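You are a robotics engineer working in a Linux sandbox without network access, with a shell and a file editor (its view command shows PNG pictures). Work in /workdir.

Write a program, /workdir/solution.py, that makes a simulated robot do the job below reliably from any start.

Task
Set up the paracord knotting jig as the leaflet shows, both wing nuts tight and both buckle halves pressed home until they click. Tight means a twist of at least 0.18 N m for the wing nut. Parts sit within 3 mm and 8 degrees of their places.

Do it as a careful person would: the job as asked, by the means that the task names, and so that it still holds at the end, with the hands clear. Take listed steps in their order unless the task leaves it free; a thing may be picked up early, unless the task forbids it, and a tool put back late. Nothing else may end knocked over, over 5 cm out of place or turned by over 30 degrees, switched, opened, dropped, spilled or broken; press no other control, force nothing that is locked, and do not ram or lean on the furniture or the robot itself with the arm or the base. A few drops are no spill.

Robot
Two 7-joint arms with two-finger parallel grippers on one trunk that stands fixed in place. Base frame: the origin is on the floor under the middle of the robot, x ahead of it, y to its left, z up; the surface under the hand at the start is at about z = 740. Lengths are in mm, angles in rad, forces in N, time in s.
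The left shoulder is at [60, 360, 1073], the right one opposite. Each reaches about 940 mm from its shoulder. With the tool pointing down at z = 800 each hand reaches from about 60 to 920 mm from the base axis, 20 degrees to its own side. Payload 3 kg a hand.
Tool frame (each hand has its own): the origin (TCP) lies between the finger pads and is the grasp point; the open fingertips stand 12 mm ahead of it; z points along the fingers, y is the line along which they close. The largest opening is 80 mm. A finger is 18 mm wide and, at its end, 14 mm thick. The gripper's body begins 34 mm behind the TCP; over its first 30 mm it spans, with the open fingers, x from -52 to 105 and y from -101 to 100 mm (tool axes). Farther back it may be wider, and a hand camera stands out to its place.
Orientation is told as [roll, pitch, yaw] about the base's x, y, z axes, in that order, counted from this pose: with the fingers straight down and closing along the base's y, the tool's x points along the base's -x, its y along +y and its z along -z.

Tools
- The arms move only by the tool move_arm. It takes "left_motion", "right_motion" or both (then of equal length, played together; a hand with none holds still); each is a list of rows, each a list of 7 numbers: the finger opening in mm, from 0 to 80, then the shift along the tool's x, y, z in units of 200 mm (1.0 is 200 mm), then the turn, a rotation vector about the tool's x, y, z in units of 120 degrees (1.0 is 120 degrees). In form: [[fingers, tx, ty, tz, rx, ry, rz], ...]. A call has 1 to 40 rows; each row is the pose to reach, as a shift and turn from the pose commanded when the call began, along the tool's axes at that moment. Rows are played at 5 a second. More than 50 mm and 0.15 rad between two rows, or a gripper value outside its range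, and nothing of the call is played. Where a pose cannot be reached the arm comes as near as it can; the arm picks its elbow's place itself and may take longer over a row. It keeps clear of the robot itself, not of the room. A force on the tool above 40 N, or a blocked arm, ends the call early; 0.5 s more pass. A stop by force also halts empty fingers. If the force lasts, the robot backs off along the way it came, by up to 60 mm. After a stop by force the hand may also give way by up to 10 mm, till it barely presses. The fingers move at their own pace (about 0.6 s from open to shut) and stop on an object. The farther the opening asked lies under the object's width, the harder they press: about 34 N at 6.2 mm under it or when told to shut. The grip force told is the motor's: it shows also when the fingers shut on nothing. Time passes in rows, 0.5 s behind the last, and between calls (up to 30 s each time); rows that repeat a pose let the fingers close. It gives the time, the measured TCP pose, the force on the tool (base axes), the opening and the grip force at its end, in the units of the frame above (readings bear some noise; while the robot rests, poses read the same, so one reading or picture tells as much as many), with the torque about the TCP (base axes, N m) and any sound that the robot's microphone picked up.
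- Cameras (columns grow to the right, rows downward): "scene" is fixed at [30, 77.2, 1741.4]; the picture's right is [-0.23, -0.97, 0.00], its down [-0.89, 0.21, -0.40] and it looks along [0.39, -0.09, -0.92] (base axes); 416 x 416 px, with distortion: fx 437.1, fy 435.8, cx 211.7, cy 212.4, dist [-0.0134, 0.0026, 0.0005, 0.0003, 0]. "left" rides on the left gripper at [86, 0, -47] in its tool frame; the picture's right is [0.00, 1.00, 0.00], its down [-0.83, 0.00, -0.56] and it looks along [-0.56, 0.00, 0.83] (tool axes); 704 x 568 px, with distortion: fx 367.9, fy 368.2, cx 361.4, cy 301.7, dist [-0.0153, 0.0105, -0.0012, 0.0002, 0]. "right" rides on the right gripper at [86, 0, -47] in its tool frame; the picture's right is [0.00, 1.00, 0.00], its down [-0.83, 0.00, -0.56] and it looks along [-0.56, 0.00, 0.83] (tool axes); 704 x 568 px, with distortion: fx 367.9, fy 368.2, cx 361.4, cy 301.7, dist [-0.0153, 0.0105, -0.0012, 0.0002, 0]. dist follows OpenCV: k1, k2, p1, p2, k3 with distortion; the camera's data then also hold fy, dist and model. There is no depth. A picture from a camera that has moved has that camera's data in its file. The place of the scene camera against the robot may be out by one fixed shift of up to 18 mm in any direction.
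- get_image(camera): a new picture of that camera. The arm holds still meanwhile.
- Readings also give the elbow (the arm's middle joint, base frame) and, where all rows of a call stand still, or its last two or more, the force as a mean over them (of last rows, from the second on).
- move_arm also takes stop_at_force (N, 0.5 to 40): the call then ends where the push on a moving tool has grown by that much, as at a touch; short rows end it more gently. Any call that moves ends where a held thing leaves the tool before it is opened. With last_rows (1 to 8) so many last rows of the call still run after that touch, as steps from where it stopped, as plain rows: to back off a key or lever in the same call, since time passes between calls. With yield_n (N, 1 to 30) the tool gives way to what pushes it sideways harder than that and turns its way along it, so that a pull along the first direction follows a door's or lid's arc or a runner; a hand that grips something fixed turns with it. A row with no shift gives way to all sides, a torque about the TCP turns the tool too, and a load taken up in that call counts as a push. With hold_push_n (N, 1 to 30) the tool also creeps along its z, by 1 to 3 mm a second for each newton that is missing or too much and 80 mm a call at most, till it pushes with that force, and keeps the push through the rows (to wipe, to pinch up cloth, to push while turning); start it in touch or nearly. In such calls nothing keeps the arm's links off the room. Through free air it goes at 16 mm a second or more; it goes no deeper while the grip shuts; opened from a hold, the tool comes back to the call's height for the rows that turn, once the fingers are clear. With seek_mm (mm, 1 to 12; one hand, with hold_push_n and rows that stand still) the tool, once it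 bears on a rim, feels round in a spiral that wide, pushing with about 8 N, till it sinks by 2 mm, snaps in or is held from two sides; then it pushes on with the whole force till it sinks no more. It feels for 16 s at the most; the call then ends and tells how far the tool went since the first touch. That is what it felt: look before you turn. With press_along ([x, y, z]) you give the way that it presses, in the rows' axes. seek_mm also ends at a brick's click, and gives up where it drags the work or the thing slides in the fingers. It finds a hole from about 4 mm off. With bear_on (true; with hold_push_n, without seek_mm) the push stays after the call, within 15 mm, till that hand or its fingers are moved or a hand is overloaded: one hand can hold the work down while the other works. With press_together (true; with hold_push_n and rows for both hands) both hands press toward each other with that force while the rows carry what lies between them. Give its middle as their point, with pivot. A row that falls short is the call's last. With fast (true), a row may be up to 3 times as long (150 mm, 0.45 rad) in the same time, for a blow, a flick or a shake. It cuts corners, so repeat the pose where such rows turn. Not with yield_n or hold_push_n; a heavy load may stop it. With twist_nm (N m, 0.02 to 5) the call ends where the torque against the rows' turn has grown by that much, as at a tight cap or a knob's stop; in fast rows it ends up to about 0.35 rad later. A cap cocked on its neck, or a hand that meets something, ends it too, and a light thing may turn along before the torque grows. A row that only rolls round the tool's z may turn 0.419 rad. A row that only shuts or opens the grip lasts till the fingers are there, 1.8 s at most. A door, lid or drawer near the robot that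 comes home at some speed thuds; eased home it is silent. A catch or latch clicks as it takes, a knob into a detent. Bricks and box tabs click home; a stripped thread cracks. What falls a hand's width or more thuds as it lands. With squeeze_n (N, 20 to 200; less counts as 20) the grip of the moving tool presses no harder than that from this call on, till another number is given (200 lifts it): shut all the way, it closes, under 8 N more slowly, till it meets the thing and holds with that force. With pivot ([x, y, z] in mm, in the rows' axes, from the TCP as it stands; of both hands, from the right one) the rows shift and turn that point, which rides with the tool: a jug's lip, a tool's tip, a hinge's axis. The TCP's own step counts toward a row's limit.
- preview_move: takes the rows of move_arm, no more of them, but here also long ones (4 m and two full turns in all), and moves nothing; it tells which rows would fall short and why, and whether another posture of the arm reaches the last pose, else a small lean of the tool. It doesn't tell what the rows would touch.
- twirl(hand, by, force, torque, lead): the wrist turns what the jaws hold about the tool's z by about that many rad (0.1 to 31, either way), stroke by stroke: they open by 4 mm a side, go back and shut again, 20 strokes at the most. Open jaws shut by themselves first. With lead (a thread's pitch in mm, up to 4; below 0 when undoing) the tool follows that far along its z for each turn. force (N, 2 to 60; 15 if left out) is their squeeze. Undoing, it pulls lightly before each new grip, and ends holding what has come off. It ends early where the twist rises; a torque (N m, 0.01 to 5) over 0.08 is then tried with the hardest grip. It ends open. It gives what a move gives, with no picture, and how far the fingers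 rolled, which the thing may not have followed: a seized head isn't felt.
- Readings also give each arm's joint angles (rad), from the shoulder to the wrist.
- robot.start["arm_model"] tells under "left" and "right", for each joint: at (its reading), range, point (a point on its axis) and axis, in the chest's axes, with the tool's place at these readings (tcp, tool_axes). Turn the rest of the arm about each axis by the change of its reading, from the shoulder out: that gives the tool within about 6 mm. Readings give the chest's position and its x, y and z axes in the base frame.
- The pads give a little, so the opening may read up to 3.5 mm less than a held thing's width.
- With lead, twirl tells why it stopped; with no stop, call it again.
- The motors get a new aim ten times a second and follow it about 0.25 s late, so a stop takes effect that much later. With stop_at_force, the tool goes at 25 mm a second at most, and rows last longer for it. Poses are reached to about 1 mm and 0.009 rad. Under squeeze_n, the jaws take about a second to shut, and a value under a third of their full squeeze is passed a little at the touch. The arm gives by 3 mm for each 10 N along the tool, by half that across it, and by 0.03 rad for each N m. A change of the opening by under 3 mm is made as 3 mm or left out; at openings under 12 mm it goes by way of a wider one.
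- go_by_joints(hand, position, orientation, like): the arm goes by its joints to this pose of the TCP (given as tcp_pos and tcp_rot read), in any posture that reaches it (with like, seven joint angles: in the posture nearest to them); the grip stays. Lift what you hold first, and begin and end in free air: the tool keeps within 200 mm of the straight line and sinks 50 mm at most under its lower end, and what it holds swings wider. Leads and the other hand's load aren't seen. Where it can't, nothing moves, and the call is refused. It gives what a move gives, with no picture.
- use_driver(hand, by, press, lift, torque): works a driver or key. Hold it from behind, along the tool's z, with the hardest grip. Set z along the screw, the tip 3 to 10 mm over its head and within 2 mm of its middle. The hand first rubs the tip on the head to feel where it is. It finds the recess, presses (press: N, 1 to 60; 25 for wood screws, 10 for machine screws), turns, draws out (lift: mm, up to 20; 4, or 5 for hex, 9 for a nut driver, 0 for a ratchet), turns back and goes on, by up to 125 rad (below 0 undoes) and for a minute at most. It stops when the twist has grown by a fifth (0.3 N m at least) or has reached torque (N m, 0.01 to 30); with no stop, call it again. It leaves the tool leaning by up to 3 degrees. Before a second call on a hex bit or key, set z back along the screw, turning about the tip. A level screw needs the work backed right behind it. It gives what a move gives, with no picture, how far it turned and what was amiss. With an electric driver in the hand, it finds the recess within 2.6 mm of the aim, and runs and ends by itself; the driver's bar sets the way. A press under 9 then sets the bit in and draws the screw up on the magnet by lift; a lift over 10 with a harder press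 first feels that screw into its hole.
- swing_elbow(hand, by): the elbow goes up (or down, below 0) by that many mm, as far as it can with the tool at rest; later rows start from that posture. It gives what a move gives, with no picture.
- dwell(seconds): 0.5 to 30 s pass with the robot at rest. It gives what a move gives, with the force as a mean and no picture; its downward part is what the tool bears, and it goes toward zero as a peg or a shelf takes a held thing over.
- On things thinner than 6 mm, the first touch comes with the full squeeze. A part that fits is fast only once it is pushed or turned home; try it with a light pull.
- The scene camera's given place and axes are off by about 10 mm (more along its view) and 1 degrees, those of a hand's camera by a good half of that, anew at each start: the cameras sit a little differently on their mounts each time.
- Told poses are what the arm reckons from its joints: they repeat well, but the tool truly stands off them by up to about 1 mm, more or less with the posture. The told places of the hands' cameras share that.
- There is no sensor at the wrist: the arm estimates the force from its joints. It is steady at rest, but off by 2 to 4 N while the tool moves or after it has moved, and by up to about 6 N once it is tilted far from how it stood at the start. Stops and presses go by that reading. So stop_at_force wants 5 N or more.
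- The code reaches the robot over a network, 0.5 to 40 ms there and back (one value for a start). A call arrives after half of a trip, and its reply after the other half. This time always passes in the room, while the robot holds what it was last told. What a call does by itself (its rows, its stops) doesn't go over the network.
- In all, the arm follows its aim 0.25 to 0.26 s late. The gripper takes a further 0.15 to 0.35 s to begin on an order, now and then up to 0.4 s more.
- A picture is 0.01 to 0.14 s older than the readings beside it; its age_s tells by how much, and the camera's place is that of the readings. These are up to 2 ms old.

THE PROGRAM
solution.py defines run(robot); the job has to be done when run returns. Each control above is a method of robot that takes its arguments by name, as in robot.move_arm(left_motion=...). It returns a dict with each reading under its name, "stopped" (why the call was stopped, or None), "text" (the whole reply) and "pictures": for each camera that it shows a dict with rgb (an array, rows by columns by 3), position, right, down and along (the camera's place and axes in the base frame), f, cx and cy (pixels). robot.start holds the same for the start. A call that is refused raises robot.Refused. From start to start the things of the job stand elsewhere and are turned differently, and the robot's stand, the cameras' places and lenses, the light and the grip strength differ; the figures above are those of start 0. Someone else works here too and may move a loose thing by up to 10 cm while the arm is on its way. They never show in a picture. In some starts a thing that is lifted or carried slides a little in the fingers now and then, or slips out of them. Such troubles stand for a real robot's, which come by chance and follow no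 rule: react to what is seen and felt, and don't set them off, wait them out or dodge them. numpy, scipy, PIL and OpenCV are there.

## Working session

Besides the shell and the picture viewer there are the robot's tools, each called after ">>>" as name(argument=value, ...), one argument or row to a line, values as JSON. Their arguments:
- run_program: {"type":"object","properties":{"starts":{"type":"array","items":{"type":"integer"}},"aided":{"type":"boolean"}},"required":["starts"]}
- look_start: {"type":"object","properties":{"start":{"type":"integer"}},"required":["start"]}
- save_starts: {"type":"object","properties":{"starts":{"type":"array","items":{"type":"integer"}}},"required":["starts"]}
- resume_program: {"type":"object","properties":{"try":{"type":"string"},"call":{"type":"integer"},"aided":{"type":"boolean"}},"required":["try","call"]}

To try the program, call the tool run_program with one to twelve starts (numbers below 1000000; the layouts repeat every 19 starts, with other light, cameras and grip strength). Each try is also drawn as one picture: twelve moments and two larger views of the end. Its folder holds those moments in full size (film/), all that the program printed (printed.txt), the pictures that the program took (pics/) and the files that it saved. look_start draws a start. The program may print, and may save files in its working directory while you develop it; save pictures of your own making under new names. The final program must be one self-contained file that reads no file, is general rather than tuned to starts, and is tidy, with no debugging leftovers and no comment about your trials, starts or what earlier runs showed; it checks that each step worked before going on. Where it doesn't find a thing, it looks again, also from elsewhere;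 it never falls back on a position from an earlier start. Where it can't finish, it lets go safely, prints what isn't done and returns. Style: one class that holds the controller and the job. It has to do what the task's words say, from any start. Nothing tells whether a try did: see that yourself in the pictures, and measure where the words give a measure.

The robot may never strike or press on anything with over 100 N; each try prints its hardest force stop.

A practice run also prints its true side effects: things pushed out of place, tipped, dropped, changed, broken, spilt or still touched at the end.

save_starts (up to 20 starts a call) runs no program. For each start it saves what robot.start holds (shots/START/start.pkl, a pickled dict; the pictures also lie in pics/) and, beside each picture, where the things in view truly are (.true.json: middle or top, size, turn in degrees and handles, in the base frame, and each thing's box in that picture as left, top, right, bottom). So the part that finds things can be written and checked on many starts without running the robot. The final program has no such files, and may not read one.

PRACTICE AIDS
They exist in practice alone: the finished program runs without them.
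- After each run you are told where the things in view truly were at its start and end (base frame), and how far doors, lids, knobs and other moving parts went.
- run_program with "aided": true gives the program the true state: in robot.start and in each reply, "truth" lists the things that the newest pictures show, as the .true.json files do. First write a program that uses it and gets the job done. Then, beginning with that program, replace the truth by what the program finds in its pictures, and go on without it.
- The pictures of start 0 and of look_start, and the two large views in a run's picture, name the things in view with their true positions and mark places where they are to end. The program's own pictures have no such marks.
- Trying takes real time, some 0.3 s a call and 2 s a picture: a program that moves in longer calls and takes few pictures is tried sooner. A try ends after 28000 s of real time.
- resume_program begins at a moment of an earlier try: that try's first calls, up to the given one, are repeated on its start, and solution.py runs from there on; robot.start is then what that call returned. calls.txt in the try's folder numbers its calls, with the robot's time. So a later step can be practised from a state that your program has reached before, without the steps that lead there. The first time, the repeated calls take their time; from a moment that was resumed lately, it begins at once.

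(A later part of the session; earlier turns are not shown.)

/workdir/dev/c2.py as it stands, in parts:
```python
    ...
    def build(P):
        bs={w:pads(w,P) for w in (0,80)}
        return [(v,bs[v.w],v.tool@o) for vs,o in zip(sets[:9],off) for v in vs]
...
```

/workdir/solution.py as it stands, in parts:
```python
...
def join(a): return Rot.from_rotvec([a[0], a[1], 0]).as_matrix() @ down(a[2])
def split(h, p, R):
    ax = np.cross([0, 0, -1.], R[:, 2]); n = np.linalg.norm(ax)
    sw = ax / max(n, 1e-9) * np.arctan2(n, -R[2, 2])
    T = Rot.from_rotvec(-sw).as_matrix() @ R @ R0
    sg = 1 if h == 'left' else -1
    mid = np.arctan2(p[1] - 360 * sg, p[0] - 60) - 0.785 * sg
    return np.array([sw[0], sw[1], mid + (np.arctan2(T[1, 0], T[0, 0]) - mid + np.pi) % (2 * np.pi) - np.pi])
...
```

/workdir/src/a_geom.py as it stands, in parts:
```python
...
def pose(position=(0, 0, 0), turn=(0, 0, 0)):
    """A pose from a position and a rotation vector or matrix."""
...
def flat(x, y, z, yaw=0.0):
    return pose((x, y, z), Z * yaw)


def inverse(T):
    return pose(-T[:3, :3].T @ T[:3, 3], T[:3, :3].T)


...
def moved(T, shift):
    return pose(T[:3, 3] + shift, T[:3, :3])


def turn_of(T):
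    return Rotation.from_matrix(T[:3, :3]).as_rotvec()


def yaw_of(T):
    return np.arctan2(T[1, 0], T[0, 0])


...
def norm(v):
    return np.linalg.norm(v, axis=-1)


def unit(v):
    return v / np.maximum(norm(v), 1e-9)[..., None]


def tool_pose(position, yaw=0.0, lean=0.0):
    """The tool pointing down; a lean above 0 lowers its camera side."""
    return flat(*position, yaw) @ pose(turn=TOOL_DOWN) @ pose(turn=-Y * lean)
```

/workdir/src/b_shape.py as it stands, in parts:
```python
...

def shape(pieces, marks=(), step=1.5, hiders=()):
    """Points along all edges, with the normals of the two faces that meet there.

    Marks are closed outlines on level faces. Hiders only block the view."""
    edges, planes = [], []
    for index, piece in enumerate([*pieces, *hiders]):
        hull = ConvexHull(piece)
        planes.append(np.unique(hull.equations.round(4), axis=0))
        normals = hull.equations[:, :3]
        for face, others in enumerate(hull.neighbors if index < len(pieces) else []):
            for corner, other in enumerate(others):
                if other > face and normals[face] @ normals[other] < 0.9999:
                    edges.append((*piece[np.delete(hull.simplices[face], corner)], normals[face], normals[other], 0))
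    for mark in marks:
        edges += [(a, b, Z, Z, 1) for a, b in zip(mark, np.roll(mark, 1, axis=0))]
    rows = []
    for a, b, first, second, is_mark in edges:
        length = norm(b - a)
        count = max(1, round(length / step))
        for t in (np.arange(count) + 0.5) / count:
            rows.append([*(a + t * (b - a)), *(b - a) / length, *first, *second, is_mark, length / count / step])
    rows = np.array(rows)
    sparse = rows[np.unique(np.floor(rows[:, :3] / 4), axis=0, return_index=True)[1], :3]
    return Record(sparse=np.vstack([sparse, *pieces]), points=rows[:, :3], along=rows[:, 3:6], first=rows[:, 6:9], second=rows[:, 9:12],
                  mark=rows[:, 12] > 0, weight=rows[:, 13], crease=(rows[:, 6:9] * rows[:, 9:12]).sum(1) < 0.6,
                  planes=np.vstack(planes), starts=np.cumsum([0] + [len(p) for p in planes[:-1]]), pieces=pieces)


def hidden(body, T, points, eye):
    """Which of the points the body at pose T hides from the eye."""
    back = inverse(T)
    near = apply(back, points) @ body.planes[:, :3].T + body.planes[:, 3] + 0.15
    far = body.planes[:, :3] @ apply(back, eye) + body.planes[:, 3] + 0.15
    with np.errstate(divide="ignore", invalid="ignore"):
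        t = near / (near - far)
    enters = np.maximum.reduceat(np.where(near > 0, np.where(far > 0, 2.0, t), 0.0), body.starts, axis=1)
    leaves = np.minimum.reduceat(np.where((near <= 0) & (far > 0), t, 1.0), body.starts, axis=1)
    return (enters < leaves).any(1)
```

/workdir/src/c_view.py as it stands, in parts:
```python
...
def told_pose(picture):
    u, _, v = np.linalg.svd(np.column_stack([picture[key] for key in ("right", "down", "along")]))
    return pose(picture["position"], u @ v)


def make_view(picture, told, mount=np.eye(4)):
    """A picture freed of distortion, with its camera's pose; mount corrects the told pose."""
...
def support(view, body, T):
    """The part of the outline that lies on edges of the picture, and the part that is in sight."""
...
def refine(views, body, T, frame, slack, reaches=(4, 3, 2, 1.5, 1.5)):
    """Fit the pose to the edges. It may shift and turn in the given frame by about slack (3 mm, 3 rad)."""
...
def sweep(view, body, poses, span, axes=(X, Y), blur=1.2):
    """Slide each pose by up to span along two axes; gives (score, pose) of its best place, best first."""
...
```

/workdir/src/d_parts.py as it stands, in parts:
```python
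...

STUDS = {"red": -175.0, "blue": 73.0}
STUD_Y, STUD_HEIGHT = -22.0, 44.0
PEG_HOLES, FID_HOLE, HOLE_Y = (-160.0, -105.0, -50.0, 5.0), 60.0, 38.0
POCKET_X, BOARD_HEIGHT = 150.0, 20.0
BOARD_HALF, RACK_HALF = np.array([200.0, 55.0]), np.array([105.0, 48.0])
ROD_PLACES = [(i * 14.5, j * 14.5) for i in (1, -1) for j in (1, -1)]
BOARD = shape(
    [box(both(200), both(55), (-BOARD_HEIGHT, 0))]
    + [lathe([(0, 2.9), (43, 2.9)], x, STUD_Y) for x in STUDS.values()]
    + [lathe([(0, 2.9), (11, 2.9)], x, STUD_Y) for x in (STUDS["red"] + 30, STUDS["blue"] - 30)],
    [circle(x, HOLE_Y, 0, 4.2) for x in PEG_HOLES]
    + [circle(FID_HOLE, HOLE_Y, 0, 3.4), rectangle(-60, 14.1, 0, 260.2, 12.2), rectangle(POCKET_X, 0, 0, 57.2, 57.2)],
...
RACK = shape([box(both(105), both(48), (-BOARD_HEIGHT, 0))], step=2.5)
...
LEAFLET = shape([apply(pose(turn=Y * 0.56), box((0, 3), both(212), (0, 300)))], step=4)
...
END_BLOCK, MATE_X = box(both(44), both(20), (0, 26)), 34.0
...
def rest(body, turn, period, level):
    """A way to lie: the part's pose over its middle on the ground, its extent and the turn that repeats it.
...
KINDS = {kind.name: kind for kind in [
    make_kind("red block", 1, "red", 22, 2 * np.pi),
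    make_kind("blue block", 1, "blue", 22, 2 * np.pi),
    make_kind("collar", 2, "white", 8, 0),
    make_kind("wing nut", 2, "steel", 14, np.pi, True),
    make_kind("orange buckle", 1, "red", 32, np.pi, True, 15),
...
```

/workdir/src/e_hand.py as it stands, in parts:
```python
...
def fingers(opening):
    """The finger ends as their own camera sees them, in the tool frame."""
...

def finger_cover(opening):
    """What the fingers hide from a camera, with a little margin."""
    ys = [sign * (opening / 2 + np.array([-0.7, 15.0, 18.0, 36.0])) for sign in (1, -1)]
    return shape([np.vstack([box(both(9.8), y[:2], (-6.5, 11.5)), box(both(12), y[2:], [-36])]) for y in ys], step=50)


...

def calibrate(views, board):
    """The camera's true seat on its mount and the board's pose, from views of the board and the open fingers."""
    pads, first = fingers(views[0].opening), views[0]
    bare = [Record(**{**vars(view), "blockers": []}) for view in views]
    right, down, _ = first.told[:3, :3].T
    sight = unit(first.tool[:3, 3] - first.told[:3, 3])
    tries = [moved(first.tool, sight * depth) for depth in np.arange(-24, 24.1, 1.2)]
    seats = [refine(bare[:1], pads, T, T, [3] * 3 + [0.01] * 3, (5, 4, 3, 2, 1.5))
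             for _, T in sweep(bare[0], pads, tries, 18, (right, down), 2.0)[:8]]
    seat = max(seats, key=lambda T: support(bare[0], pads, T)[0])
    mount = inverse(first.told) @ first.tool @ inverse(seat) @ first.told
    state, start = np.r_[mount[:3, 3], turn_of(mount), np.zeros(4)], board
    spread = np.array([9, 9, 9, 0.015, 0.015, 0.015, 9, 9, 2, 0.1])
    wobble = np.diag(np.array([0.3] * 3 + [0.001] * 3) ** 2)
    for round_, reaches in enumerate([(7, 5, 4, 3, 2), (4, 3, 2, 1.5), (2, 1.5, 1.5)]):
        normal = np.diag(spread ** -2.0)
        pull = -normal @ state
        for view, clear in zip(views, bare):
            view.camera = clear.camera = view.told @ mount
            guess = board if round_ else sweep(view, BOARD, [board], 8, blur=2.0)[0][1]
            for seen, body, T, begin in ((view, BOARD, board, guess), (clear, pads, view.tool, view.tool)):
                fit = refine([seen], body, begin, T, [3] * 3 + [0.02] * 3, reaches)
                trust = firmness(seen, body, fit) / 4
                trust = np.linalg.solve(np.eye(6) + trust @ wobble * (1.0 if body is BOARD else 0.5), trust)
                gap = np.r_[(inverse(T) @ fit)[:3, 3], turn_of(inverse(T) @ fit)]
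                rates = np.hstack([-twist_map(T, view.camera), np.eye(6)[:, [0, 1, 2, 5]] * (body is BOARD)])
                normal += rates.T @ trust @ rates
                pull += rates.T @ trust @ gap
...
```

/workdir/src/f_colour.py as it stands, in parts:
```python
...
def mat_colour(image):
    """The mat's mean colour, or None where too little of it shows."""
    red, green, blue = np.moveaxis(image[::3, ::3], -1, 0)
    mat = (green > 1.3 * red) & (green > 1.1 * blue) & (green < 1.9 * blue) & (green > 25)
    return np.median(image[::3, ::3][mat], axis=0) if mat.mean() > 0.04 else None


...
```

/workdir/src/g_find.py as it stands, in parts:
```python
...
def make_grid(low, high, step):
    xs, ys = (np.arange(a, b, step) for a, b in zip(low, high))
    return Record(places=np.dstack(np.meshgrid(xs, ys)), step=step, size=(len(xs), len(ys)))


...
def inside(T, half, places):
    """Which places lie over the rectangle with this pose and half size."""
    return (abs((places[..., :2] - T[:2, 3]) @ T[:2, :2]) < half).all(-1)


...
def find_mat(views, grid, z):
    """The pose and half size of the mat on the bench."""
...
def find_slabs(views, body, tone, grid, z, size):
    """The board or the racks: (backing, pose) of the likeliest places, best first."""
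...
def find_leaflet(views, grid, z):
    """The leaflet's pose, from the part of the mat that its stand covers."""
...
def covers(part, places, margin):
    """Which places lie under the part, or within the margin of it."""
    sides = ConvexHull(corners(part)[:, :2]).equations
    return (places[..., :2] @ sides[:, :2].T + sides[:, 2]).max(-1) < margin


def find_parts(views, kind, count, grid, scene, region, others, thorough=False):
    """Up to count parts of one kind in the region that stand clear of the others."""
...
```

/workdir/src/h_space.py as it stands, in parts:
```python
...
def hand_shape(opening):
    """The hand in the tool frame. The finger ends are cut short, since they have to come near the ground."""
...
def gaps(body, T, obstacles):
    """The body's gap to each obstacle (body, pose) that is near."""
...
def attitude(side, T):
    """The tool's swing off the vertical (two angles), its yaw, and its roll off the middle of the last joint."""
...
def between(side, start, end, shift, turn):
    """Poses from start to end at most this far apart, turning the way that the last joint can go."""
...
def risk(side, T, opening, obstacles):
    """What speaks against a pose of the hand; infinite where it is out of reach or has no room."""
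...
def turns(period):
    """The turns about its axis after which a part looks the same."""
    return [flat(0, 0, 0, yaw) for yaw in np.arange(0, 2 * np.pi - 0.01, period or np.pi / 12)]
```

```bash
cd /workdir && cat > src/i_steps.py <<'E'
# ---------------------------------------------------------------- the leaflet's steps, and how each part is held

def make_step(name, base, place, entry):
    """The part goes to this place on its base, and first meets it entry mm higher."""
    return Record(kind=KINDS[name], base=base, place=place, entry=entry)


ROD_FOOT = 10.0
STEPS = [
    make_step("red block", "board", flat(STUDS["red"] + 28, STUD_Y, 0), STUD_HEIGHT),
    make_step("blue block", "board", flat(STUDS["blue"] - 28, STUD_Y, 0, np.pi), STUD_HEIGHT),
    *[make_step("collar", "board", flat(x, STUD_Y, 26), STUD_HEIGHT - 26) for x in STUDS.values()],
    *[make_step("wing nut", "board", flat(x, STUD_Y, 35), STUD_HEIGHT - 35) for x in STUDS.values()],
    make_step("orange buckle", "red block", flat(MATE_X, 0, 28), 18),
    make_step("purple buckle", "blue block", flat(MATE_X, 0, 30), 18),
    make_step("rod block", "board", flat(POCKET_X, 0, -10), 10),
    make_step("ball", "rod block", flat(0, 0, 34.7), 2),
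    *[make_step("rod", "rod block", flat(x, y, ROD_FOOT), 36 - ROD_FOOT) for x, y in ROD_PLACES],
    make_step("spacer", "rod block", flat(0, 0, ROD_FOOT + 85), 10),
    *[make_step("peg", "board", flat(x, HOLE_Y, -14), 14) for x in PEG_HOLES],
    make_step("fid", "board", flat(FID_HOLE, HOLE_Y, -15), 15),
]

UPRIGHT_GRIPS = {  # width, and the TCP's height on the part
    "red block": (40, 22), "blue block": (40, 22), "collar": (22, 13.6), "wing nut": (14, 16),
    "orange buckle": (10.5, 32.5), "purple buckle": (10.5, 24), "rod block": (56, 29), "ball": (28.8, 17.5),
    "rod": (10, 76), "spacer": (50, 13.6), "peg": (14, 35), "fid": (6, 56),
}
LYING_GRIPS = {  # width, the TCP's place along the part, and the leans from which it can be stood up
    "wing nut": (35.6, 21, (-0.65, -0.5)), "orange buckle": (30, 17, (0.3, 0.2)), "purple buckle": (30, 9, (0.3, 0.2)),
    "rod": (10, 42, (0.0,)), "peg": (14, 12, (0.0,)), "fid": (6, 28, (0.0,)),
}
FINGER_ROOM = 10.0


def lowest_grip(lean):
    """The TCP's height when the finger ends are just clear of the ground."""
    return 1.2 + 12.4 * np.cos(lean) + 9 * abs(np.sin(lean))


def upright_grip(kind, lean=0.0, flip=0):
    """The tool's pose on a standing part. Blocks are taken across their width, the rest across their thickness."""
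    width, height = UPRIGHT_GRIPS[kind.name]
    yaw = np.pi * (flip if kind.period > np.pi else 0.5)
    return Record(pose=tool_pose((0, 0, max(height, lowest_grip(lean))), yaw, lean), width=width, lean=lean)


def lying_grip(kind, lean, flip=0):
    """The tool's pose on a lying part, across its width, with the camera toward the part's foot unless flipped."""
    width, along, _ = LYING_GRIPS[kind.name]
    way = kind.rests[1]
    tool = tool_pose((along - way.size[0] / 2, 0, lowest_grip(lean)), np.pi * flip, lean)
    return Record(pose=inverse(way.pose) @ tool, width=width, lean=lean)


def upright_grips(kind):
    flips = (0, 1) if kind.period > np.pi else (0,)
    leans = (0.0,) if kind.name == "wing nut" else (0.0, 0.18, -0.18, 0.35, -0.35)
    return [upright_grip(kind, lean, flip) for lean in leans for flip in flips]


E
cat > src/j_job.py <<'E'
# ---------------------------------------------------------------- the robot and the job

class JigSetter:
    """Sets up the knotting jig. A step that goes wrong raises RuntimeError, and is then tried afresh."""

    def __init__(self, robot):
        self.robot, self.reading = robot, robot.start
        self.hands = [Record(name=name, side=side, mount=np.eye(4), board=None, mat=None, held=None)
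                      for name, side in (("left", 1), ("right", -1))]
        for hand in self.hands:
            hand.aim, hand.opening = self.tool(hand), self.read(hand, "gripper_width")
            hand.camera = inverse(hand.aim) @ told_pose(robot.start["pictures"][hand.name])
        self.scene = Record(board=None, leaflet=None, racks=[], mat=None, mat_half=None)
        self.loose, self.fitted = [], []

    # ------------------------------------------------------------ arms

    def read(self, hand, what):
        return self.reading[f"{hand.name}_{what}"]

    def tool(self, hand):
        turn = Rotation.from_euler("xyz", self.read(hand, "tcp_rot")).as_matrix()
        return pose(self.read(hand, "tcp_pos"), turn @ TOOL_DOWN)

    def other(self, hand):
        return self.hands[hand is self.hands[0]]

    def play(self, hand, poses, **options):
        """Send the tool through these poses, one a row. Tells whether that was stopped."""
        for first in range(0, len(poses), 40):
            batch = poses[first:first + 40]
            rows = [[hand.opening, *D[:3, 3] / 200, *turn_of(D) / np.radians(120)] for D in inverse(hand.aim) @ batch]
            self.reading = self.robot.move_arm(**{f"{hand.name}_motion": np.array(rows).tolist()}, **options)
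            hand.aim = self.tool(hand) if self.reading["stopped"] or "hold_push_n" in options else batch[-1]
            if self.reading["stopped"]:
                return True
        return False

    def rows(self, hand, targets, speed):
        stops = [hand.aim, *targets]
        return [T for a, b in zip(stops, targets) for T in between(hand.side, a, b, speed / 5, 0.14)]

    def move(self, hand, *targets, speed=220, rest=0, **options):
        """Move through free air, and check that the tool got there."""
        stopped = self.play(hand, self.rows(hand, targets, speed) + [targets[-1]] * rest, **options)
        if stopped or norm(self.tool(hand)[:3, 3] - targets[-1][:3, 3]) > 15:
            hand.aim = self.tool(hand)
            raise RuntimeError(f"the {hand.name} hand did not get there: {self.reading['stopped']}")

    def settle(self, hand, target, tolerance=0.7):
        """Bring the tool exactly to a pose nearby."""
        for _ in range(3):
            self.move(hand, target, speed=60, rest=2)
            miss = inverse(target) @ self.tool(hand)
            if norm(miss[:3, 3]) < tolerance and norm(turn_of(miss)) < 0.009:
                return
            hand.aim = self.tool(hand)

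    def rise(self, hand, height, speed=100):
        self.move(hand, moved(hand.aim, Z * height), speed=speed)

    def grip(self, hand, opening):
        hand.opening = float(np.clip(opening, 0, 80))
        self.play(hand, [hand.aim])
        return self.read(hand, "gripper_width")

    def holds(self, hand):
        return hand.held is not None and -4.5 < self.read(hand, "gripper_width") - hand.held.width < 2.5

    def obstacles(self, hand=None, without=None):
        """All that is known to be in the way, as (body, pose)."""
        scene, board = self.scene, self.scene.board if hand is None else hand.board
        things = [(RACK, T) for T in scene.racks] + [(LEAFLET, scene.leaflet)] * (scene.leaflet is not None)
        things += [(BOARD, board)] * (board is not None)
        things += [(part.kind.body, board @ part.pose) for part in self.fitted]
        return things + [(part.kind.body, part.pose) for part in self.loose if part is not without]

    def travel(self, hand, goal, rest=0):
        """Move to the goal by the lowest way on which the hand and its load clear everything."""
        start, idle = hand.aim, self.other(hand)
        obstacles = self.obstacles() + [(hand_shape(80), idle.aim)]
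        loads = [(hand_shape(round(hand.opening)), np.eye(4))]
        loads += [(hand.held.kind.body, hand.held.pose)] if hand.held else []
        room = lambda T: min(gaps(body, T @ at, obstacles).min() for body, at in loads)
        wanted = min(18, room(start) - 1, room(goal) - 1)
        ways = [[start, goal]]
        for back in (0, 80, 160):
            for rise in (0, 30, 60, 100, 150):
                z = max(start[2, 3], goal[2, 3]) + rise
                up, over = (moved(T, Z * (z - T[2, 3])) for T in (start, goal))
                x = max(up[0, 3], over[0, 3]) - back
                ways.append([up, *(moved(T, X * min(0, x - T[0, 3])) for T in (up, over)), over])
        for way in ways:
            poses = (T for a, b in zip(way, way[1:]) for T in between(hand.side, a, b, 22, 0.2))
            if all(room(T) >= wanted for T in poses):
                stops = [T for before, T in zip([start, *way], [*way, goal]) if not np.allclose(before, T)]
                return self.move(hand, *stops or [goal], rest=rest)
        raise RuntimeError(f"no clear way for the {hand.name} hand")

    def park(self, hand):
        """Take the hand out of the way, and put its arm back into an easy posture."""
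        place = tool_pose((320, hand.side * 500, 1050), -hand.side * 0.0)
        if norm(hand.aim[:3, 3] - place[:3, 3]) > 1:
            self.travel(hand, place)
            self.reading = self.robot.go_by_joints(hand=hand.name, position=place[:3, 3].tolist(),
                                                   orientation=[0, 0, 0], like=[0, -0.6, 0, 2.6, 0, 1.0, 0])

    # ------------------------------------------------------------ looking

    def look(self, hand):
        """A picture from the hand's camera; the arm has to be at rest."""
        picture = self.robot.get_image(camera=hand.name)["pictures"][hand.name]
        tool = pose(self.tool(hand)[:3, 3], told_pose(picture)[:3, :3] @ hand.camera[:3, :3].T)
        view = make_view(picture, tool @ hand.camera, hand.mount)
        view.tool, view.opening = tool, self.read(hand, "gripper_width")
        view.blockers = [(finger_cover(round(view.opening)), tool)]
        view.blockers += [(LEAFLET, self.scene.leaflet)] * (self.scene.leaflet is not None)
        mat = mat_colour(view.image)
        view.mat = hand.mat = hand.mat if mat is None else mat
        return view

    def look_at(self, hand, point, distance, yaw=0.0, lean=0.0):
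        camera = tool_pose((0, 0, 0), yaw, lean) @ hand.camera
        self.travel(hand, tool_pose(point - distance * camera[:3, 2] - camera[:3, 3], yaw, lean), rest=3)
        return self.look(hand)

    def find_board(self):
        """Look over the bench with both hands, find the board, and gauge both cameras on it."""
        for ahead in (450, 560, 380):
            views = []
            for hand in self.hands:
                hand.opening = 80.0
                self.move(hand, tool_pose((ahead, 25 + hand.side * 190, 1090), lean=-0.3), rest=3)
                views.append(self.look(hand))
                hand.mount = seat_camera(views[-1])
            grid = make_grid((250, -600), (1000, 600), 4)
            score, board = find_slabs(views, BOARD, "light wood", grid, TABLE + BOARD_HEIGHT, 2 * BOARD_HALF)[0]
            if score > 0.25:
                break
        else:
            raise RuntimeError("the board was not found")
        self.scene.board = board
        self.scene.leaflet = find_leaflet(views, make_grid(board[:2, 3] + (40, -400), board[:2, 3] + (300, 400), 3), TABLE)
        for hand in self.hands:
            self.park(self.other(hand))
            spot = board[:3, 3] + Y * hand.side * 70
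            near = [self.look_at(hand, spot, 220, *angles) for angles in ((0, 0), (0.8, 0), (0, -0.55))]
            hand.mount, hand.board = calibrate(near, board)
            mine = views[hand is self.hands[1]]
            mine.camera = mine.told @ hand.mount
            views += near + self.survey_side(hand)
        self.scene.board = self.hands[0].board
        return views

    def survey_side(self, hand, shift=0.0):
        """Pictures from above of the hand's half of the bench."""
        views = []
        for x, y in ((-130, 40), (-130, 300), (60, 330)):
            place = self.scene.board[:2, 3] + (x + shift, hand.side * (y - shift))
            self.travel(hand, tool_pose((*place, 970), lean=-0.42), rest=3)
            views.append(self.look(hand))
        return views

    def take_stock(self, views, thorough=False):
        """Find the mat, the racks and the parts that are still loose."""
        scene, middle = self.scene, self.scene.board[:2, 3]
        if scene.mat is None:
            scene.leaflet = find_leaflet(views, make_grid(middle + (40, -400), middle + (300, 400), 3), TABLE)
            for view in views:
                view.blockers[1:] = [(LEAFLET, scene.leaflet)]
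            scene.mat, scene.mat_half = find_mat(views, make_grid(middle - (450, 650), middle + (450, 650), 4), TABLE)
        racks = find_slabs(views, RACK, "dark wood", make_grid(middle - (330, 520), middle + (280, 520), 4),
                           scene.board[2, 3], 2 * RACK_HALF)
        scene.racks = [T for score, T in racks[:2] if score > 0.42]
        self.loose = []
        for name in SEARCH_ORDER:
            self.search(views, KINDS[name], middle, (330, 520), thorough)

    def missing(self, kind):
        held = [hand.held for hand in self.hands if hand.held]
        return kind.count - sum(part.kind is kind for part in self.loose + self.fitted + held)

    def search(self, views, kind, middle, half, thorough):
        """Look for the missing parts of one kind within this distance of the middle."""
        scene, grid = self.scene, make_grid(middle - half, middle + half, 2)
        region = inside(scene.mat, scene.mat_half + 70, grid.places)
        region &= ~inside(scene.leaflet @ pose((90, 0, 0)), (90, 212), grid.places)
        fitted = [Record(kind=part.kind, pose=scene.board @ part.pose) for part in self.fitted]
        if self.missing(kind):
            self.loose += find_parts(views, kind, self.missing(kind), grid, scene, region, self.loose + fitted, thorough)

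    def confirm(self, view, part):
        """Find the part afresh in a near view. Tells whether it still lies as it was thought to."""
        ground = part.pose @ inverse(part.way.pose)
        yaws = yaw_of(ground) + (np.array([0, -0.07, 0.07]) if part.way.period else np.zeros(1))
        fit = lay([view], part.kind, part.way, *ground[:3, 3], yaws, 4)
        if fit.score > 0.3:
            part.pose = fit.pose
            return True
        self.loose = [other for other in self.loose if other is not part]
        self.search([view], part.kind, part.pose[:2, 3], (150, 150), True)
        return False

    def gauge_load(self, hand, view):
        """Measure how the part sits in the fingers."""
        held, tool = hand.held, view.tool
        body, slack = held.kind.body, [1.5, 0.5, 0.7, 0.01, 0.02, 0.01]
        fit = refine([view], body, tool @ held.pose, tool, slack, (5, 4, 3, 2, 1.5))
        tries = [tool @ pose(turn=Y * angle) @ held.pose for angle in np.arange(-10, 11) * 0.04]
        slid = [refine([view], body, T, tool, slack) for _, T in sweep(view, body, tries, 12, tool[:3, [0, 2]].T, 1.5)[:3]]
        score, fit = max([(support(view, body, fit)[0], fit)] + [(support(view, body, T)[0] - 0.08, T) for T in slid],
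                         key=lambda r: r[0])
        self.note("load", score, inverse(tool) @ fit @ inverse(held.pose), view)
        if score > 0.25:
            held.pose = inverse(tool) @ fit
        view.blockers.append((body, tool @ held.pose))

    def gauge_base(self, hand, view, step):
        """The pose of what the step's part goes on, as this view shows it."""
        base = self.base(step)
        view.blockers += [(part.kind.body, hand.board @ part.pose) for part in self.fitted if part is not base]
        body = base.kind.body if base else around(BOARD, step.place[:3, 3], 85)
        T = hand.board @ base.pose if base else hand.board
        fit = refine([view], body, T, T @ pose(step.place[:3, 3]), [1.5, 1.5, 0.3, 0, 0, 0.01 if base else 0.002])
        score = support(view, body, fit)[0]
        self.note("base", score, inverse(T @ step.place) @ fit @ step.place, view)
        return fit if score > 0.25 else T

    def base(self, step):
        return next((part for part in self.fitted if part.kind.name == step.base), None)

    def goal(self, step):
        """The part's place in the board's frame."""
        return self.base(step).pose @ step.place if self.base(step) else step.place

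    # ------------------------------------------------------------ planning

    def best_turn(self, hand, T, period, grip, obstacles):
        """The cost and the turn of the easiest way to have the hand on a part at this pose."""
        options = [(risk(hand.side, T @ turn @ grip.pose, round(grip.width + FINGER_ROOM), obstacles), turn)
                   for turn in turns(period)]
        return min(options, key=lambda option: option[0])

    def fittings(self, step):
        """The ways to hold the step's part at its place, cheapest first."""
        options, obstacles = [], self.obstacles()
        period = 0 if step.kind.name == "wing nut" else step.kind.period
        for hand in self.hands:
            for grip in upright_grips(step.kind):
                cost, turn = self.best_turn(hand, self.scene.board @ self.goal(step), period, grip, obstacles)
                if cost < np.inf:
                    options.append(Record(cost=cost + 6 * abs(grip.lean), hand=hand, grip=grip, turn=turn))
        return sorted(options, key=lambda option: option.cost)

    def plan_pick(self, part, fittings):
        """The cheapest way to take the part so that it can be fitted, or stood up on the way there."""
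        obstacles, best = self.obstacles(without=part), Record(cost=np.inf)
        for fitting in fittings:
            if part.way.upright:
                ways = [(fitting.hand, fitting.grip, part.way.period)]
            else:
                hands = self.hands if part.kind.name == "wing nut" else [self.other(fitting.hand)]
                ways = [(hand, lying_grip(part.kind, lean), 2 * np.pi)
                        for hand in hands for lean in LYING_GRIPS[part.kind.name][2]]
            for rank, (hand, grip, period) in enumerate(ways):
                if fitting.cost < best.cost:
                    cost, turn = self.best_turn(hand, part.pose, period, grip, obstacles)
                    if cost + fitting.cost < best.cost:
                        best = Record(cost=cost + fitting.cost, part=part, hand=hand, grip=grip, turn=turn, fitting=fitting)
        return best

    def free_places(self, kind, way, near, yaws):
        """Poses for a part on open ground of the mat, nearest first."""
        scene = self.scene
        places = make_grid(scene.mat[:2, 3] - 420, scene.mat[:2, 3] + 420, 20).places.reshape(-1, 2)
        radius = norm(way.size[:2]) / 2
        places = places[inside(scene.mat, scene.mat_half - radius - 15, places)]
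        places = places[~inside(scene.leaflet @ pose((200, 0, 0)), (240 + radius, 250 + radius), places)]
        for body, T in self.obstacles():
            outline_ = Record(kind=Record(body=body), pose=T)
            places = places[~covers(outline_, places, radius + 14)]
        for place in places[np.argsort(norm(places - near))]:
            for yaw in yaws:
                yield flat(*place, scene.board[2, 3] - BOARD_HEIGHT, yaw) @ way.pose

    # ------------------------------------------------------------ handling

    def pick(self, plan):
        """Take the part, after a last look at it. Tells False if it is not where it was."""
        hand, part, grip = plan.hand, plan.part, plan.grip
        self.park(self.other(hand))
        hand.opening = grip.width + FINGER_ROOM
        self.travel(hand, moved(part.pose @ plan.turn @ grip.pose, Z * 70), rest=3)
        if not self.confirm(self.look(hand), part):
            return False
        target = part.pose @ plan.turn @ grip.pose
        self.settle(hand, moved(target, Z * 30))
        if self.play(hand, self.rows(hand, [target], 25), stop_at_force=9) and self.tool(hand)[2, 3] > target[2, 3] + 1.5:
            raise RuntimeError(f"the fingers met something on the way to the {part.kind.name}")
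        before = self.tool(hand)
        self.loose = [other for other in self.loose if other is not part]
        self.grip(hand, grip.width - 9)
        held = inverse(before) @ part.pose @ plan.turn
        held[1, 3] = inverse(grip.pose)[1, 3]
        hand.held = Record(kind=part.kind, way=part.way, pose=held, width=grip.width, seen=part.pose[:2, 3])
        self.check_load(hand)
        self.rise(hand, 22, speed=40)
        self.rise(hand, 30)
        self.check_load(hand)
        return True

    def check_load(self, hand):
        if not self.holds(hand):
            raise RuntimeError(f"the {hand.held.kind.name} is not in the {hand.name} hand")

    def release(self, hand):
        self.grip(hand, hand.held.width + FINGER_ROOM)
        hand.held = None

    def lower(self, hand, target, overshoot=3.0, force=7):
        """Let the tool down to the target until it meets something. Tells how far above the target it stays."""
        self.play(hand, self.rows(hand, [moved(target, -Z * overshoot)], 15), stop_at_force=force)
        return self.tool(hand)[2, 3] - target[2, 3]

    def feel(self, hand, target, force=12):
        """Feel round for the hole while pressing down, and go in. Tells how far above the target the tool stays."""
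        down = hand.aim[:3, :3].T @ -Z
        self.play(hand, [hand.aim] * 3, hold_push_n=force, seek_mm=4, press_along=down.tolist())
        return self.tool(hand)[2, 3] - target[2, 3]

    def line_up(self, hand, step, turn):
        """Bring the held part right over its place. Gives the tool's pose for the part in place."""
        target = hand.board @ self.goal(step) @ turn @ inverse(hand.held.pose)
        self.travel(hand, moved(target, Z * (step.entry + 20)), rest=3)
        self.check_load(hand)
        view = self.look(hand)
        self.gauge_load(hand, view)
        target = self.gauge_base(hand, view, step) @ step.place @ turn @ inverse(hand.held.pose)
        self.settle(hand, moved(target, Z * (step.entry + 4)), 0.5)
        return target

    def insert(self, hand, step, turn):
        """Put the held part in its place."""
        for _ in range(3):
            target = self.line_up(hand, step, turn)
            short = self.lower(hand, target)
            self.note("lower", short)
            for _ in range(2):
                if short > 2:
                    short = self.feel(hand, target)
                    self.note("feel", short)
            if short <= 2:
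                return
            self.rise(hand, step.entry + 15 - short, speed=40)
        raise RuntimeError(f"the {step.kind.name} does not go into its place")

    def note(self, *things):
        pass

    # ------------------------------------------------------------ the job

    def fetch(self, step):
        """Get a part for this step into a hand, upright. Gives the way to fit it."""
        fittings = self.fittings(step)
        for _ in range(8):
            parts = [part for part in self.loose if part.kind is step.kind]
            plan = min((self.plan_pick(part, fittings) for part in parts), key=lambda p: p.cost)
            self.note("plan", plan)
            if self.pick(plan):
                return plan.fitting
        raise RuntimeError(f"no {step.kind.name} could be taken")

    def do_step(self, step):
        fitting = self.fetch(step)
        hand = fitting.hand
        self.insert(hand, step, fitting.turn)
        pose_ = inverse(hand.board) @ self.tool(hand) @ hand.held.pose
        self.release(hand)
        self.fitted.append(Record(kind=step.kind, pose=self.goal(step) @ fitting.turn, step=step))
        self.rise(hand, 55)


E
python - <<'E'
p='/workdir/src/e_hand.py'; s=open(p).read()
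a=s.index('def calibrate'); b=s.index('    state, start =')
s=s[:a]+'''def seat_camera(view):
    """The camera's rough seat on its mount, from where it sees the open fingers."""
    pads, bare = fingers(view.opening), Record(**{**vars(view), "blockers": [], "camera": view.told})
    right, down, _ = view.told[:3, :3].T
    sight = unit(view.tool[:3, 3] - view.told[:3, 3])
    tries = [moved(view.tool, sight * depth) for depth in np.arange(-24, 24.1, 1.2)]
    seats = [refine([bare], pads, T, T, [3] * 3 + [0.01] * 3, (5, 4, 3, 2, 1.5))
             for _, T in sweep(bare, pads, tries, 18, (right, down), 2.0)[:8]]
    seat = max(seats, key=lambda T: support(bare, pads, T)[0])
    mount = inverse(view.told) @ view.tool @ inverse(seat) @ view.told
    view.camera = view.told @ mount
    return mount


def calibrate(views, board):
    """The camera's true seat on its mount and the board's pose, from views of the board and the open fingers."""
    pads, mount = fingers(views[0].opening), seat_camera(views[0])
    bare = [Record(**{**vars(view), "blockers": []}) for view in views]
'''+s[b:]
s=s.replace("sweep(view, BOARD, [board], 8, blur=2.0)","sweep(view, BOARD, [board], 14, blur=2.0)").replace("def finger_cover","@cache\ndef finger_cover")
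open(p,'w').write(s)
p='/workdir/src/b_shape.py'; s=open(p).read()
s=s.replace('''def hidden(''','''def around(body, middle, radius):
    """The same body with only those edges that lie near the middle."""
    near = norm(body.points - middle) < radius
    kept = {key: getattr(body, key)[near] for key in ("points", "along", "first", "second", "mark", "weight", "crease")}
    return Record(**{**vars(body), **kept})


def hidden(''')
s=s.replace("step=1.5, hiders=()","step=1.5").replace(" Hiders only block the view.","").replace("for index, piece in enumerate([*pieces, *hiders]):","for piece in pieces:").replace("hull.neighbors if index < len(pieces) else []","hull.neighbors")
open(p,'w').write(s)
p='/workdir/src/d_parts.py'; s=open(p).read()
s=s.replace("STUDS = {","TABLE = 740.0\nSTUDS = {",1)
s=s.rstrip()+'''
SEARCH_ORDER = ["red block", "blue block", "rod block", "spacer", "ball", "collar", "orange buckle", "purple buckle",
                "peg", "fid", "rod", "wing nut"]  # the plainest first


'''
open(p,'w').write(s)
E
grep -n hiders src/*.py dev/*.py | head
```

```text
dev/c4.py:2:feat={'s0':shape([lathe([(0,2.9),(43,2.9)],-175,-22)]),'s1':shape([lathe([(0,2.9),(43,2.9)],73,-22)]),'d1':shape([lathe([(0,2.9),(11,2.9)],43,-22)]),'h0':shape([],[circle(-160,38,0,4.2)],hiders=[box((-1,1),(-1,1),(-9,-8))]),'h3':shape([],[circle(5,38,0,4.2)],hiders=[box((-1,1),(-1,1),(-9,-8))]),'f':shape([],[circle(60,38,0,3.4)],hiders=[box((-1,1),(-1,1),(-9,-8))]),'p':shape([],[rectangle(150,0,0,57.2,57.2)],hiders=[box((-1,1),(-1,1),(-9,-8))])}
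```

```bash
cd /workdir && python - <<'E'
p='src/j_job.py'; s=open(p).read()
s=s.replace('''        held = inverse(before) @ part.pose @ plan.turn
        held[1, 3] = inverse(grip.pose)[1, 3]
''','''        held = moved(inverse(grip.pose), (inverse(before) @ target)[:3, 3] * (1, 0, 1))
''')
s=s.replace("        pose_ = inverse(hand.board) @ self.tool(hand) @ hand.held.pose\n","")
s=s.replace('''    def note(self, *things):
        pass

''','')
open(p,'w').write(s)
E
cat > dev/harness.py <<'E'

# ================================================================ dev harness
import pickle, io, base64, time, traceback
np.set_printoptions(precision=2, suppress=True, linewidth=200)
_IDS = {id(k): ('k', n) for n, k in KINDS.items()}
_IDS.update({id(w): ('w', n, i) for n, k in KINDS.items() for i, w in enumerate(k.rests)})
_IDS.update({id(s): ('s', i) for i, s in enumerate(STEPS)})
class _P(pickle.Pickler):
    def persistent_id(s, o): return _IDS.get(id(o))
class _U(pickle.Unpickler):
    def persistent_load(s, p): return KINDS[p[1]] if p[0] == 'k' else STEPS[p[1]] if p[0] == 's' else KINDS[p[1]].rests[p[2]]
class Proxy:
    def __init__(s, r, n=0): s.r, s.n, s.start, s.Refused, s.truth, s.t = r, n, r.start, r.Refused, None, 0
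    def __getattr__(s, name):
        def f(**kw):
            s.n += 1; out = getattr(s.r, name)(**kw); s.t = out.get('time_s', s.t)
            txt = out.get('text', '')
            extra = [l for l in txt.split('\n') if l and not l.startswith(('time_s', 'left_', 'right_', 'chest')) and name != 'get_image']
            if extra or out.get('stopped'): print(f'   [{s.n} {name}]', ' / '.join(extra)[:260], {k: v for k, v in out.items() if k not in KNOWN and not k.startswith(('left', 'right', 'chest'))} or '')
            if out.get('truth') is not None: s.truth = out['truth']
            return out
        return f
KNOWN = ('text', 'stopped', 'time_s', 'pictures', 'truth')
class Dev(JigSetter):
    def __init__(s, robot):
        s.notes = []
        if CFG.get('resume'):
            n, st = _U(io.BytesIO(base64.b64decode(CFG['resume']))).load(); s.__dict__.update(st); s.robot = Proxy(robot, n)
        else: super().__init__(Proxy(robot))
    def checkpoint(s):
        b = io.BytesIO(); _P(b).dump((s.robot.n, {k: v for k, v in s.__dict__.items() if k not in ('robot', 'notes')}))
        open(f'ck{s.robot.n}.pkl', 'wb').write(b.getvalue()); s.save()
    def save(s):
        with open('notes.pkl', 'wb') as f: _P(f).dump(s.notes)
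    def look(s, hand):
        v = super().look(hand); v.call = s.robot.n; v.hand = hand.name
        s.notes.append(('view', v.call, hand.name, v.tool, v.told, v.camera, v.opening, s.robot.truth)); return v
    def say(s, *a): print(f'{s.robot.n:4d} {s.robot.t:6.1f}', *a, flush=True)
    def note(s, tag, *a):
        if tag in ('load', 'base', 'check'):
            s.say(tag, round(a[0], 2), a[1][:3, 3], np.degrees(turn_of(a[1])))
        elif tag == 'plan':
            p = a[0]
            if p.cost < np.inf: s.say('plan', p.part.kind.name, p.part.pose[:3, 3].round(), p.hand.name, 'cost %.2f lean %.2f' % (p.cost, p.grip.lean), 'yaw %.2f' % attitude(p.hand.side, p.part.pose @ p.turn @ p.grip.pose)[0][2])
            else: s.say('no plan')
        else: s.say(tag, *[np.round(x, 2) if isinstance(x, (float, np.ndarray)) else x for x in a])
    def gauge_base(s, hand, view, step):
        T = super().gauge_base(hand, view, step)
        s.notes.append(('fit', view.call, [(hand.held.kind.name, view.tool @ hand.held.pose), (step.base, T)])); return T
    def state(s, hand, tag=''):
        s.say(tag, hand.name, s.tool(hand)[:3, 3], 'F', s.read(hand, 'contact_force'), 'T', s.read(hand, 'wrist_torque'), 'w', s.read(hand, 'gripper_width'), s.read(hand, 'gripper_force'))
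def run(robot):
    job = Dev(robot)
    try: experiment(job)
    except Exception: traceback.print_exc(); print(traceback.format_exc())
    job.save()
E
cat > dev/build.py <<'E'
"""build.py <experiment file|final> [checkpoint.pkl] [key=value ...]"""
import sys,glob,base64,re
src=''.join(open(f).read() for f in sorted(glob.glob('/workdir/src/[a-z]_*.py')))
if sys.argv[1]=='final':
    src=''.join(l for l in src.splitlines(True) if not l.strip().startswith('self.note(')).rstrip()+'\n'
else:
    cfg={}
    for a in sys.argv[2:]:
        if a.endswith('.pkl'): cfg['resume']=base64.b64encode(open(a,'rb').read()).decode()
        else: k,v=a.split('=',1); cfg[k]=eval(v)
    src+=f'\nCFG={cfg!r}\n'+open('/workdir/dev/harness.py').read()+open(sys.argv[1]).read()
compile(src,'solution.py','exec'); open('/workdir/solution.py','w').write(src); print(len(src.splitlines()),'lines')
E
cat > dev/x1.py <<'E'
def experiment(j):
    if not CFG.get('resume'):
        t=time.time(); views=j.find_board(); j.say('board',[(h.board[:3,3],round(yaw_of(h.board),4),h.mount[:3,3]) for h in j.hands],time.time()-t)
        j.take_stock([v for v in views if v.tool[2,3]>940]); j.say('stock',[(p.kind.name[:4],round(p.score,2)) for p in j.loose],time.time()-t)
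        j.checkpoint()
    for i in CFG['steps']:
        j.say('== step',i,STEPS[i].kind.name); j.do_step(STEPS[i]); j.checkpoint()
    for h in j.hands: j.park(h)
E
python dev/build.py dev/x1.py "steps=[0,1,2,3,8,9,10,15,19]"
```

```text
1255 lines
```

>>> run_program(
  starts=[0],
)

```text
start 0: the program ran to its end; ended at 255 s after 86 calls; force stops 0; side effects: knot block prong is still touched; picture: runs/011_start0/film.png
truly, at the start (base frame, mm): jig board middle [560.0, -25.0, 772.0], turned -90.0 degrees; red end block middle [354.0, 149.0, 763.0], turned 40.0 degrees; nylon collar middle [442.0, 92.0, 744.0], turned 72.0 degrees; blue end block middle [413.0, -186.0, 764.0], turned 4.0 degrees; nylon collar middle [332.0, 57.0, 744.0], turned 97.0 degrees; rod block middle [450.0, 14.0, 758.0], turned -136.0 degrees; knotting rod middle [585.0, 307.0, 792.0], turned -85.0 degrees; cord peg middle [365.0, 291.0, 760.0], turned 89.0 degrees; knotting rod middle [589.0, 259.0, 792.0], turned -85.0 degrees; cord peg middle [565.0, 360.0, 760.0], turned -7.0 degrees; knotting rod middle [535.0, 303.0, 792.0], turned -85.0 degrees; cord peg middle [449.0, 190.0, 760.0], turned -49.0 degrees; knotting rod middle [539.0, 255.0, 792.0], turned -85.0 degrees; cord peg middle [345.0, -116.0, 760.0], turned 5.0 degrees; core ball middle [352.0, -338.0, 754.0], turned -83.0 degrees; rod spacer middle [403.0, -102.0, 745.0], turned 164.0 degrees
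truly, at the end (base frame, mm): jig board middle [554.0, -38.0, 772.0], turned -92.0 degrees; red end block middle [538.0, 110.0, 783.0], turned -91.0 degrees; nylon collar middle [442.0, 92.0, 744.0], turned 72.0 degrees; blue end block middle [544.0, -61.0, 838.0], turned 90.0 degrees; nylon collar middle [332.0, 57.0, 744.0], turned 97.0 degrees; rod block middle [450.0, 14.0, 758.0], turned -136.0 degrees; knotting rod middle [585.0, 307.0, 792.0], turned -85.0 degrees; cord peg middle [365.0, 291.0, 760.0], turned 89.0 degrees; knotting rod middle [589.0, 259.0, 792.0], turned -85.0 degrees; cord peg middle [565.0, 360.0, 760.0], turned -7.0 degrees; knotting rod middle [535.0, 303.0, 792.0], turned -85.0 degrees; cord peg middle [449.0, 190.0, 760.0], turned -49.0 degrees; knotting rod middle [539.0, 255.0, 792.0], turned -85.0 degrees; cord peg middle [345.0, -116.0, 760.0], turned 5.0 degrees; core ball middle [352.0, -338.0, 754.0], turned -83.0 degrees; rod spacer middle [403.0, -102.0, 745.0], turned 164.0 degrees
 z of: [4.189, -3.142] 
   [83 move_arm] right joints allow a turn about the tool's z of: [4.189, -3.142] / stopped in row 3 (right hand): the force on the tool changed by as much as was asked; the commanded pose now lies on the row's line, as far along as the tool got {'stopped in row 3 (right hand)': "the force on the tool changed by as much as was asked; the commanded pose now lies on the row's line, as far along as the tool got"}
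  83  229.9 lower 44.17
   [84 move_arm] right joints allow a turn about the tool's z of: [4.014, -3.142] / the right tool went since the first touch: [0.0, 2.4, -19.7] / stopped in row 3 (right hand): it sank and bears again, or is held from two sides; the commanded pose is now the measured one {'the right tool went since the first touch': [0.0, 2.4, -19.7], 'stopped in row 3 (right hand)': 'it sank and bears again, or is held from two sides; the commanded pose is now the measured one'}
  84  237.0 feel 23.97
   [85 move_arm] right joints allow a turn about the tool's z of: [4.014, -3.142] / the right tool went since the first touch: [6.3, 4.5, -1.7] {'the right tool went since the first touch': [6.3, 4.5, -1.7]}
  85  253.9 feel 21.97
   [86 move_arm] right joints allow a turn about the tool's z of: [3.84, -3.142] 
Traceback (most recent call last):
  File "solution.py", line 1245, in run
    try: experiment(job)
         ~~~~~~~~~~^^^^^
  File "solution.py", line 1254, in experiment
    j.say('== step',i,STEPS[i].kind.name); j.do_step(STEPS[i]); j.checkpoint()
                                           ~~~~~~~~~^^^^^^^^^^
  File "solution.py", line 1184, in do_step
    self.insert(hand, step, fitting.turn)
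    ~~~~~~~~~~~^^^^^^^^^^^^^^^^^^^^^^^^^^
  File "solution.py", line 1166, in insert
    raise RuntimeError(f"the {step.kind.name} does not go into its place")
RuntimeError: the blue block does not go into its place
Traceback (most recent call last):
  File "solution.py", line 1245, in run
    try: experiment(job)
         ~~~~~~~~~~^^^^^
  File "solution.py", line 1254, in experiment
    j.say('== step',i,STEPS[i].kind.name); j.do_step(STEPS[i]); j.checkpoint()
                                           ~~~~~~~~~^^^^^^^^^^
  File "solution.py", line 1184, in do_step
    self.insert(hand, step, fitting.turn)
    ~~~~~~~~~~~^^^^^^^^^^^^^^^^^^^^^^^^^^
  File "solution.py", line 1166, in insert
    raise RuntimeError(f"the {step.kind.name} does not go into its place")
RuntimeError: the blue block does not go into its place
```

```bash
cd /workdir && sed -i "s/if l and not l.startswith(('time_s', 'left_', 'right_', 'chest'))/if l and 'joints allow' not in l and not l.startswith(('time_s', 'left_', 'right_', 'chest'))/; s/\[:260\], {k: v.*$/.replace('the force on the tool changed by as much as was asked','FORCE').split('; the commanded')[0][:260])/; s/traceback.print_exc(); print(traceback.format_exc())/print(traceback.format_exc()[-500:])/" dev/harness.py && sed -e 's/[a-z]* joints allow a turn about the tool.s z of: \[[^]]*\]//g' -e 's/{.*//' -e 's/; the commanded.*//' runs/011_start0/printed.txt | grep -v '\] *\(/ *\)\?$' | cut -c1-250 | head -70; grep -E "^ *[0-9]+ +[0-9.]+ (load|base|stock|board)" runs/011_start0/printed.txt | cut -c1-400
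```

```text
  32   50.0 board [(array([560.69, -24.42, 760.13]), np.float64(-1.5687), array([2.07, 2.6 , 6.82])), (array([560.34, -25.16, 760.34]), np.float64(-1.5635), array([-1.7 ,  0.38,  1.55]))] 34.32729721069336
  32   50.0 stock [('red ', np.float64(0.7)), ('blue', np.float64(0.55)), ('rod ', np.float64(0.78)), ('spac', np.float64(0.67)), ('ball', np.float64(0.51)), ('coll', np.float64(0.67)), ('coll', np.float64(0.67)), ('oran', np.float64(0.63)), ('purp',
  32   50.0 == step 0 red block
  32   50.0 plan red block [354. 149. 740.] left cost 0.55 lean 0.00 yaw 0.70
  36   87.2 plan red block [381. 134. 739.] left cost 0.60 lean 0.00 yaw 0.72
   [47 move_arm]  / stopped in row 8 (left hand): the force on the tool changed by as much as was asked
  47  105.8 lower 29.45
  48  124.9 feel -0.95
  50  127.6 == step 1 blue block
  50  127.6 plan blue block [ 413. -186.  739.] right cost 0.51 lean 0.00 yaw 0.07
   [66 move_arm]  / stopped in row 8 (right hand): the force on the tool changed by as much as was asked
  66  157.4 lower 29.33
  67  174.5 feel 24.43
  68  191.2 feel 23.93
   [74 move_arm]  / stopped in row 3 (right hand): the force on the tool changed by as much as was asked
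  74  198.0 lower 43.33
   [75 move_arm]  / the right tool went since the first touch: [-0.4, 2.8, -22.0] / stopped in row 3 (right hand): it sank and bears again, or is held from two sides
  75  204.8 feel 20.83
  76  221.9 feel 20.43
   [83 move_arm]  / stopped in row 3 (right hand): the force on the tool changed by as much as was asked
  83  229.9 lower 44.17
   [84 move_arm]  / the right tool went since the first touch: [0.0, 2.4, -19.7] / stopped in row 3 (right hand): it sank and bears again, or is held from two sides
  84  237.0 feel 23.97
  85  253.9 feel 21.97
Traceback (most recent call last):
  File "solution.py", line 1245, in run
    try: experiment(job)
         ~~~~~~~~~~^^^^^
  File "solution.py", line 1254, in experiment
    j.say('== step',i,STEPS[i].kind.name); j.do_step(STEPS[i]); j.checkpoint()
                                           ~~~~~~~~~^^^^^^^^^^
  File "solution.py", line 1184, in do_step
    self.insert(hand, step, fitting.turn)
    ~~~~~~~~~~~^^^^^^^^^^^^^^^^^^^^^^^^^^
  File "solution.py", line 1166, in insert
    raise RuntimeError(f"the 
RuntimeError: the blue block does not go into its place
Traceback (most recent call last):
  File "solution.py", line 1245, in run
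    try: experiment(job)
         ~~~~~~~~~~^^^^^
  File "solution.py", line 1254, in experiment
    j.say('== step',i,STEPS[i].kind.name); j.do_step(STEPS[i]); j.checkpoint()
                                           ~~~~~~~~~^^^^^^^^^^
  File "solution.py", line 1184, in do_step
    self.insert(hand, step, fitting.turn)
    ~~~~~~~~~~~^^^^^^^^^^^^^^^^^^^^^^^^^^
  File "solution.py", line 1166, in insert
    raise RuntimeError(f"the 
RuntimeError: the blue block does not go into its place

  32   50.0 board [(array([560.69, -24.42, 760.13]), np.float64(-1.5687), array([2.07, 2.6 , 6.82])), (array([560.34, -25.16, 760.34]), np.float64(-1.5635), array([-1.7 ,  0.38,  1.55]))] 34.32729721069336
  32   50.0 stock [('red ', np.float64(0.7)), ('blue', np.float64(0.55)), ('rod ', np.float64(0.78)), ('spac', np.float64(0.67)), ('ball', np.float64(0.51)), ('coll', np.float64(0.67)), ('coll', np.float64(0.67)), ('oran', np.float64(0.63)), ('purp', np.float64(0.58)), ('peg', np.float64(0.66)), ('peg', np.float64(0.64)), ('peg', np.float64(0.55)), ('peg', np.float64(0.51)), ('fid', np.float64(0.5
  45  102.0 load 0.84 [-0.28  0.02 -0.86] [ 0.1  -0.12  0.13]
  45  102.0 base 0.78 [0.44 0.15 0.28] [0.   0.   0.02]
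  62  151.2 load 0.83 [-0.38 -0.13 -0.16] [ 0.11  0.03 -0.06]
  62  151.2 base 0.79 [-1.42  0.04  0.11] [ 0.    0.   -0.22]
  71  194.0 load 0.72 [-0.28 -0.01 -0.77] [-0.11  5.91 -0.18]
  71  194.0 base 0.17 [ 0.06  0.92 -0.04] [0. 0. 0.]
  79  224.7 load 0.64 [-2.53  0.03 -3.09] [ 0.07 23.7   0.  ]
  79  224.7 base 0.03 [-0.5  -0.35 -0.01] [0. 0. 0.]
```

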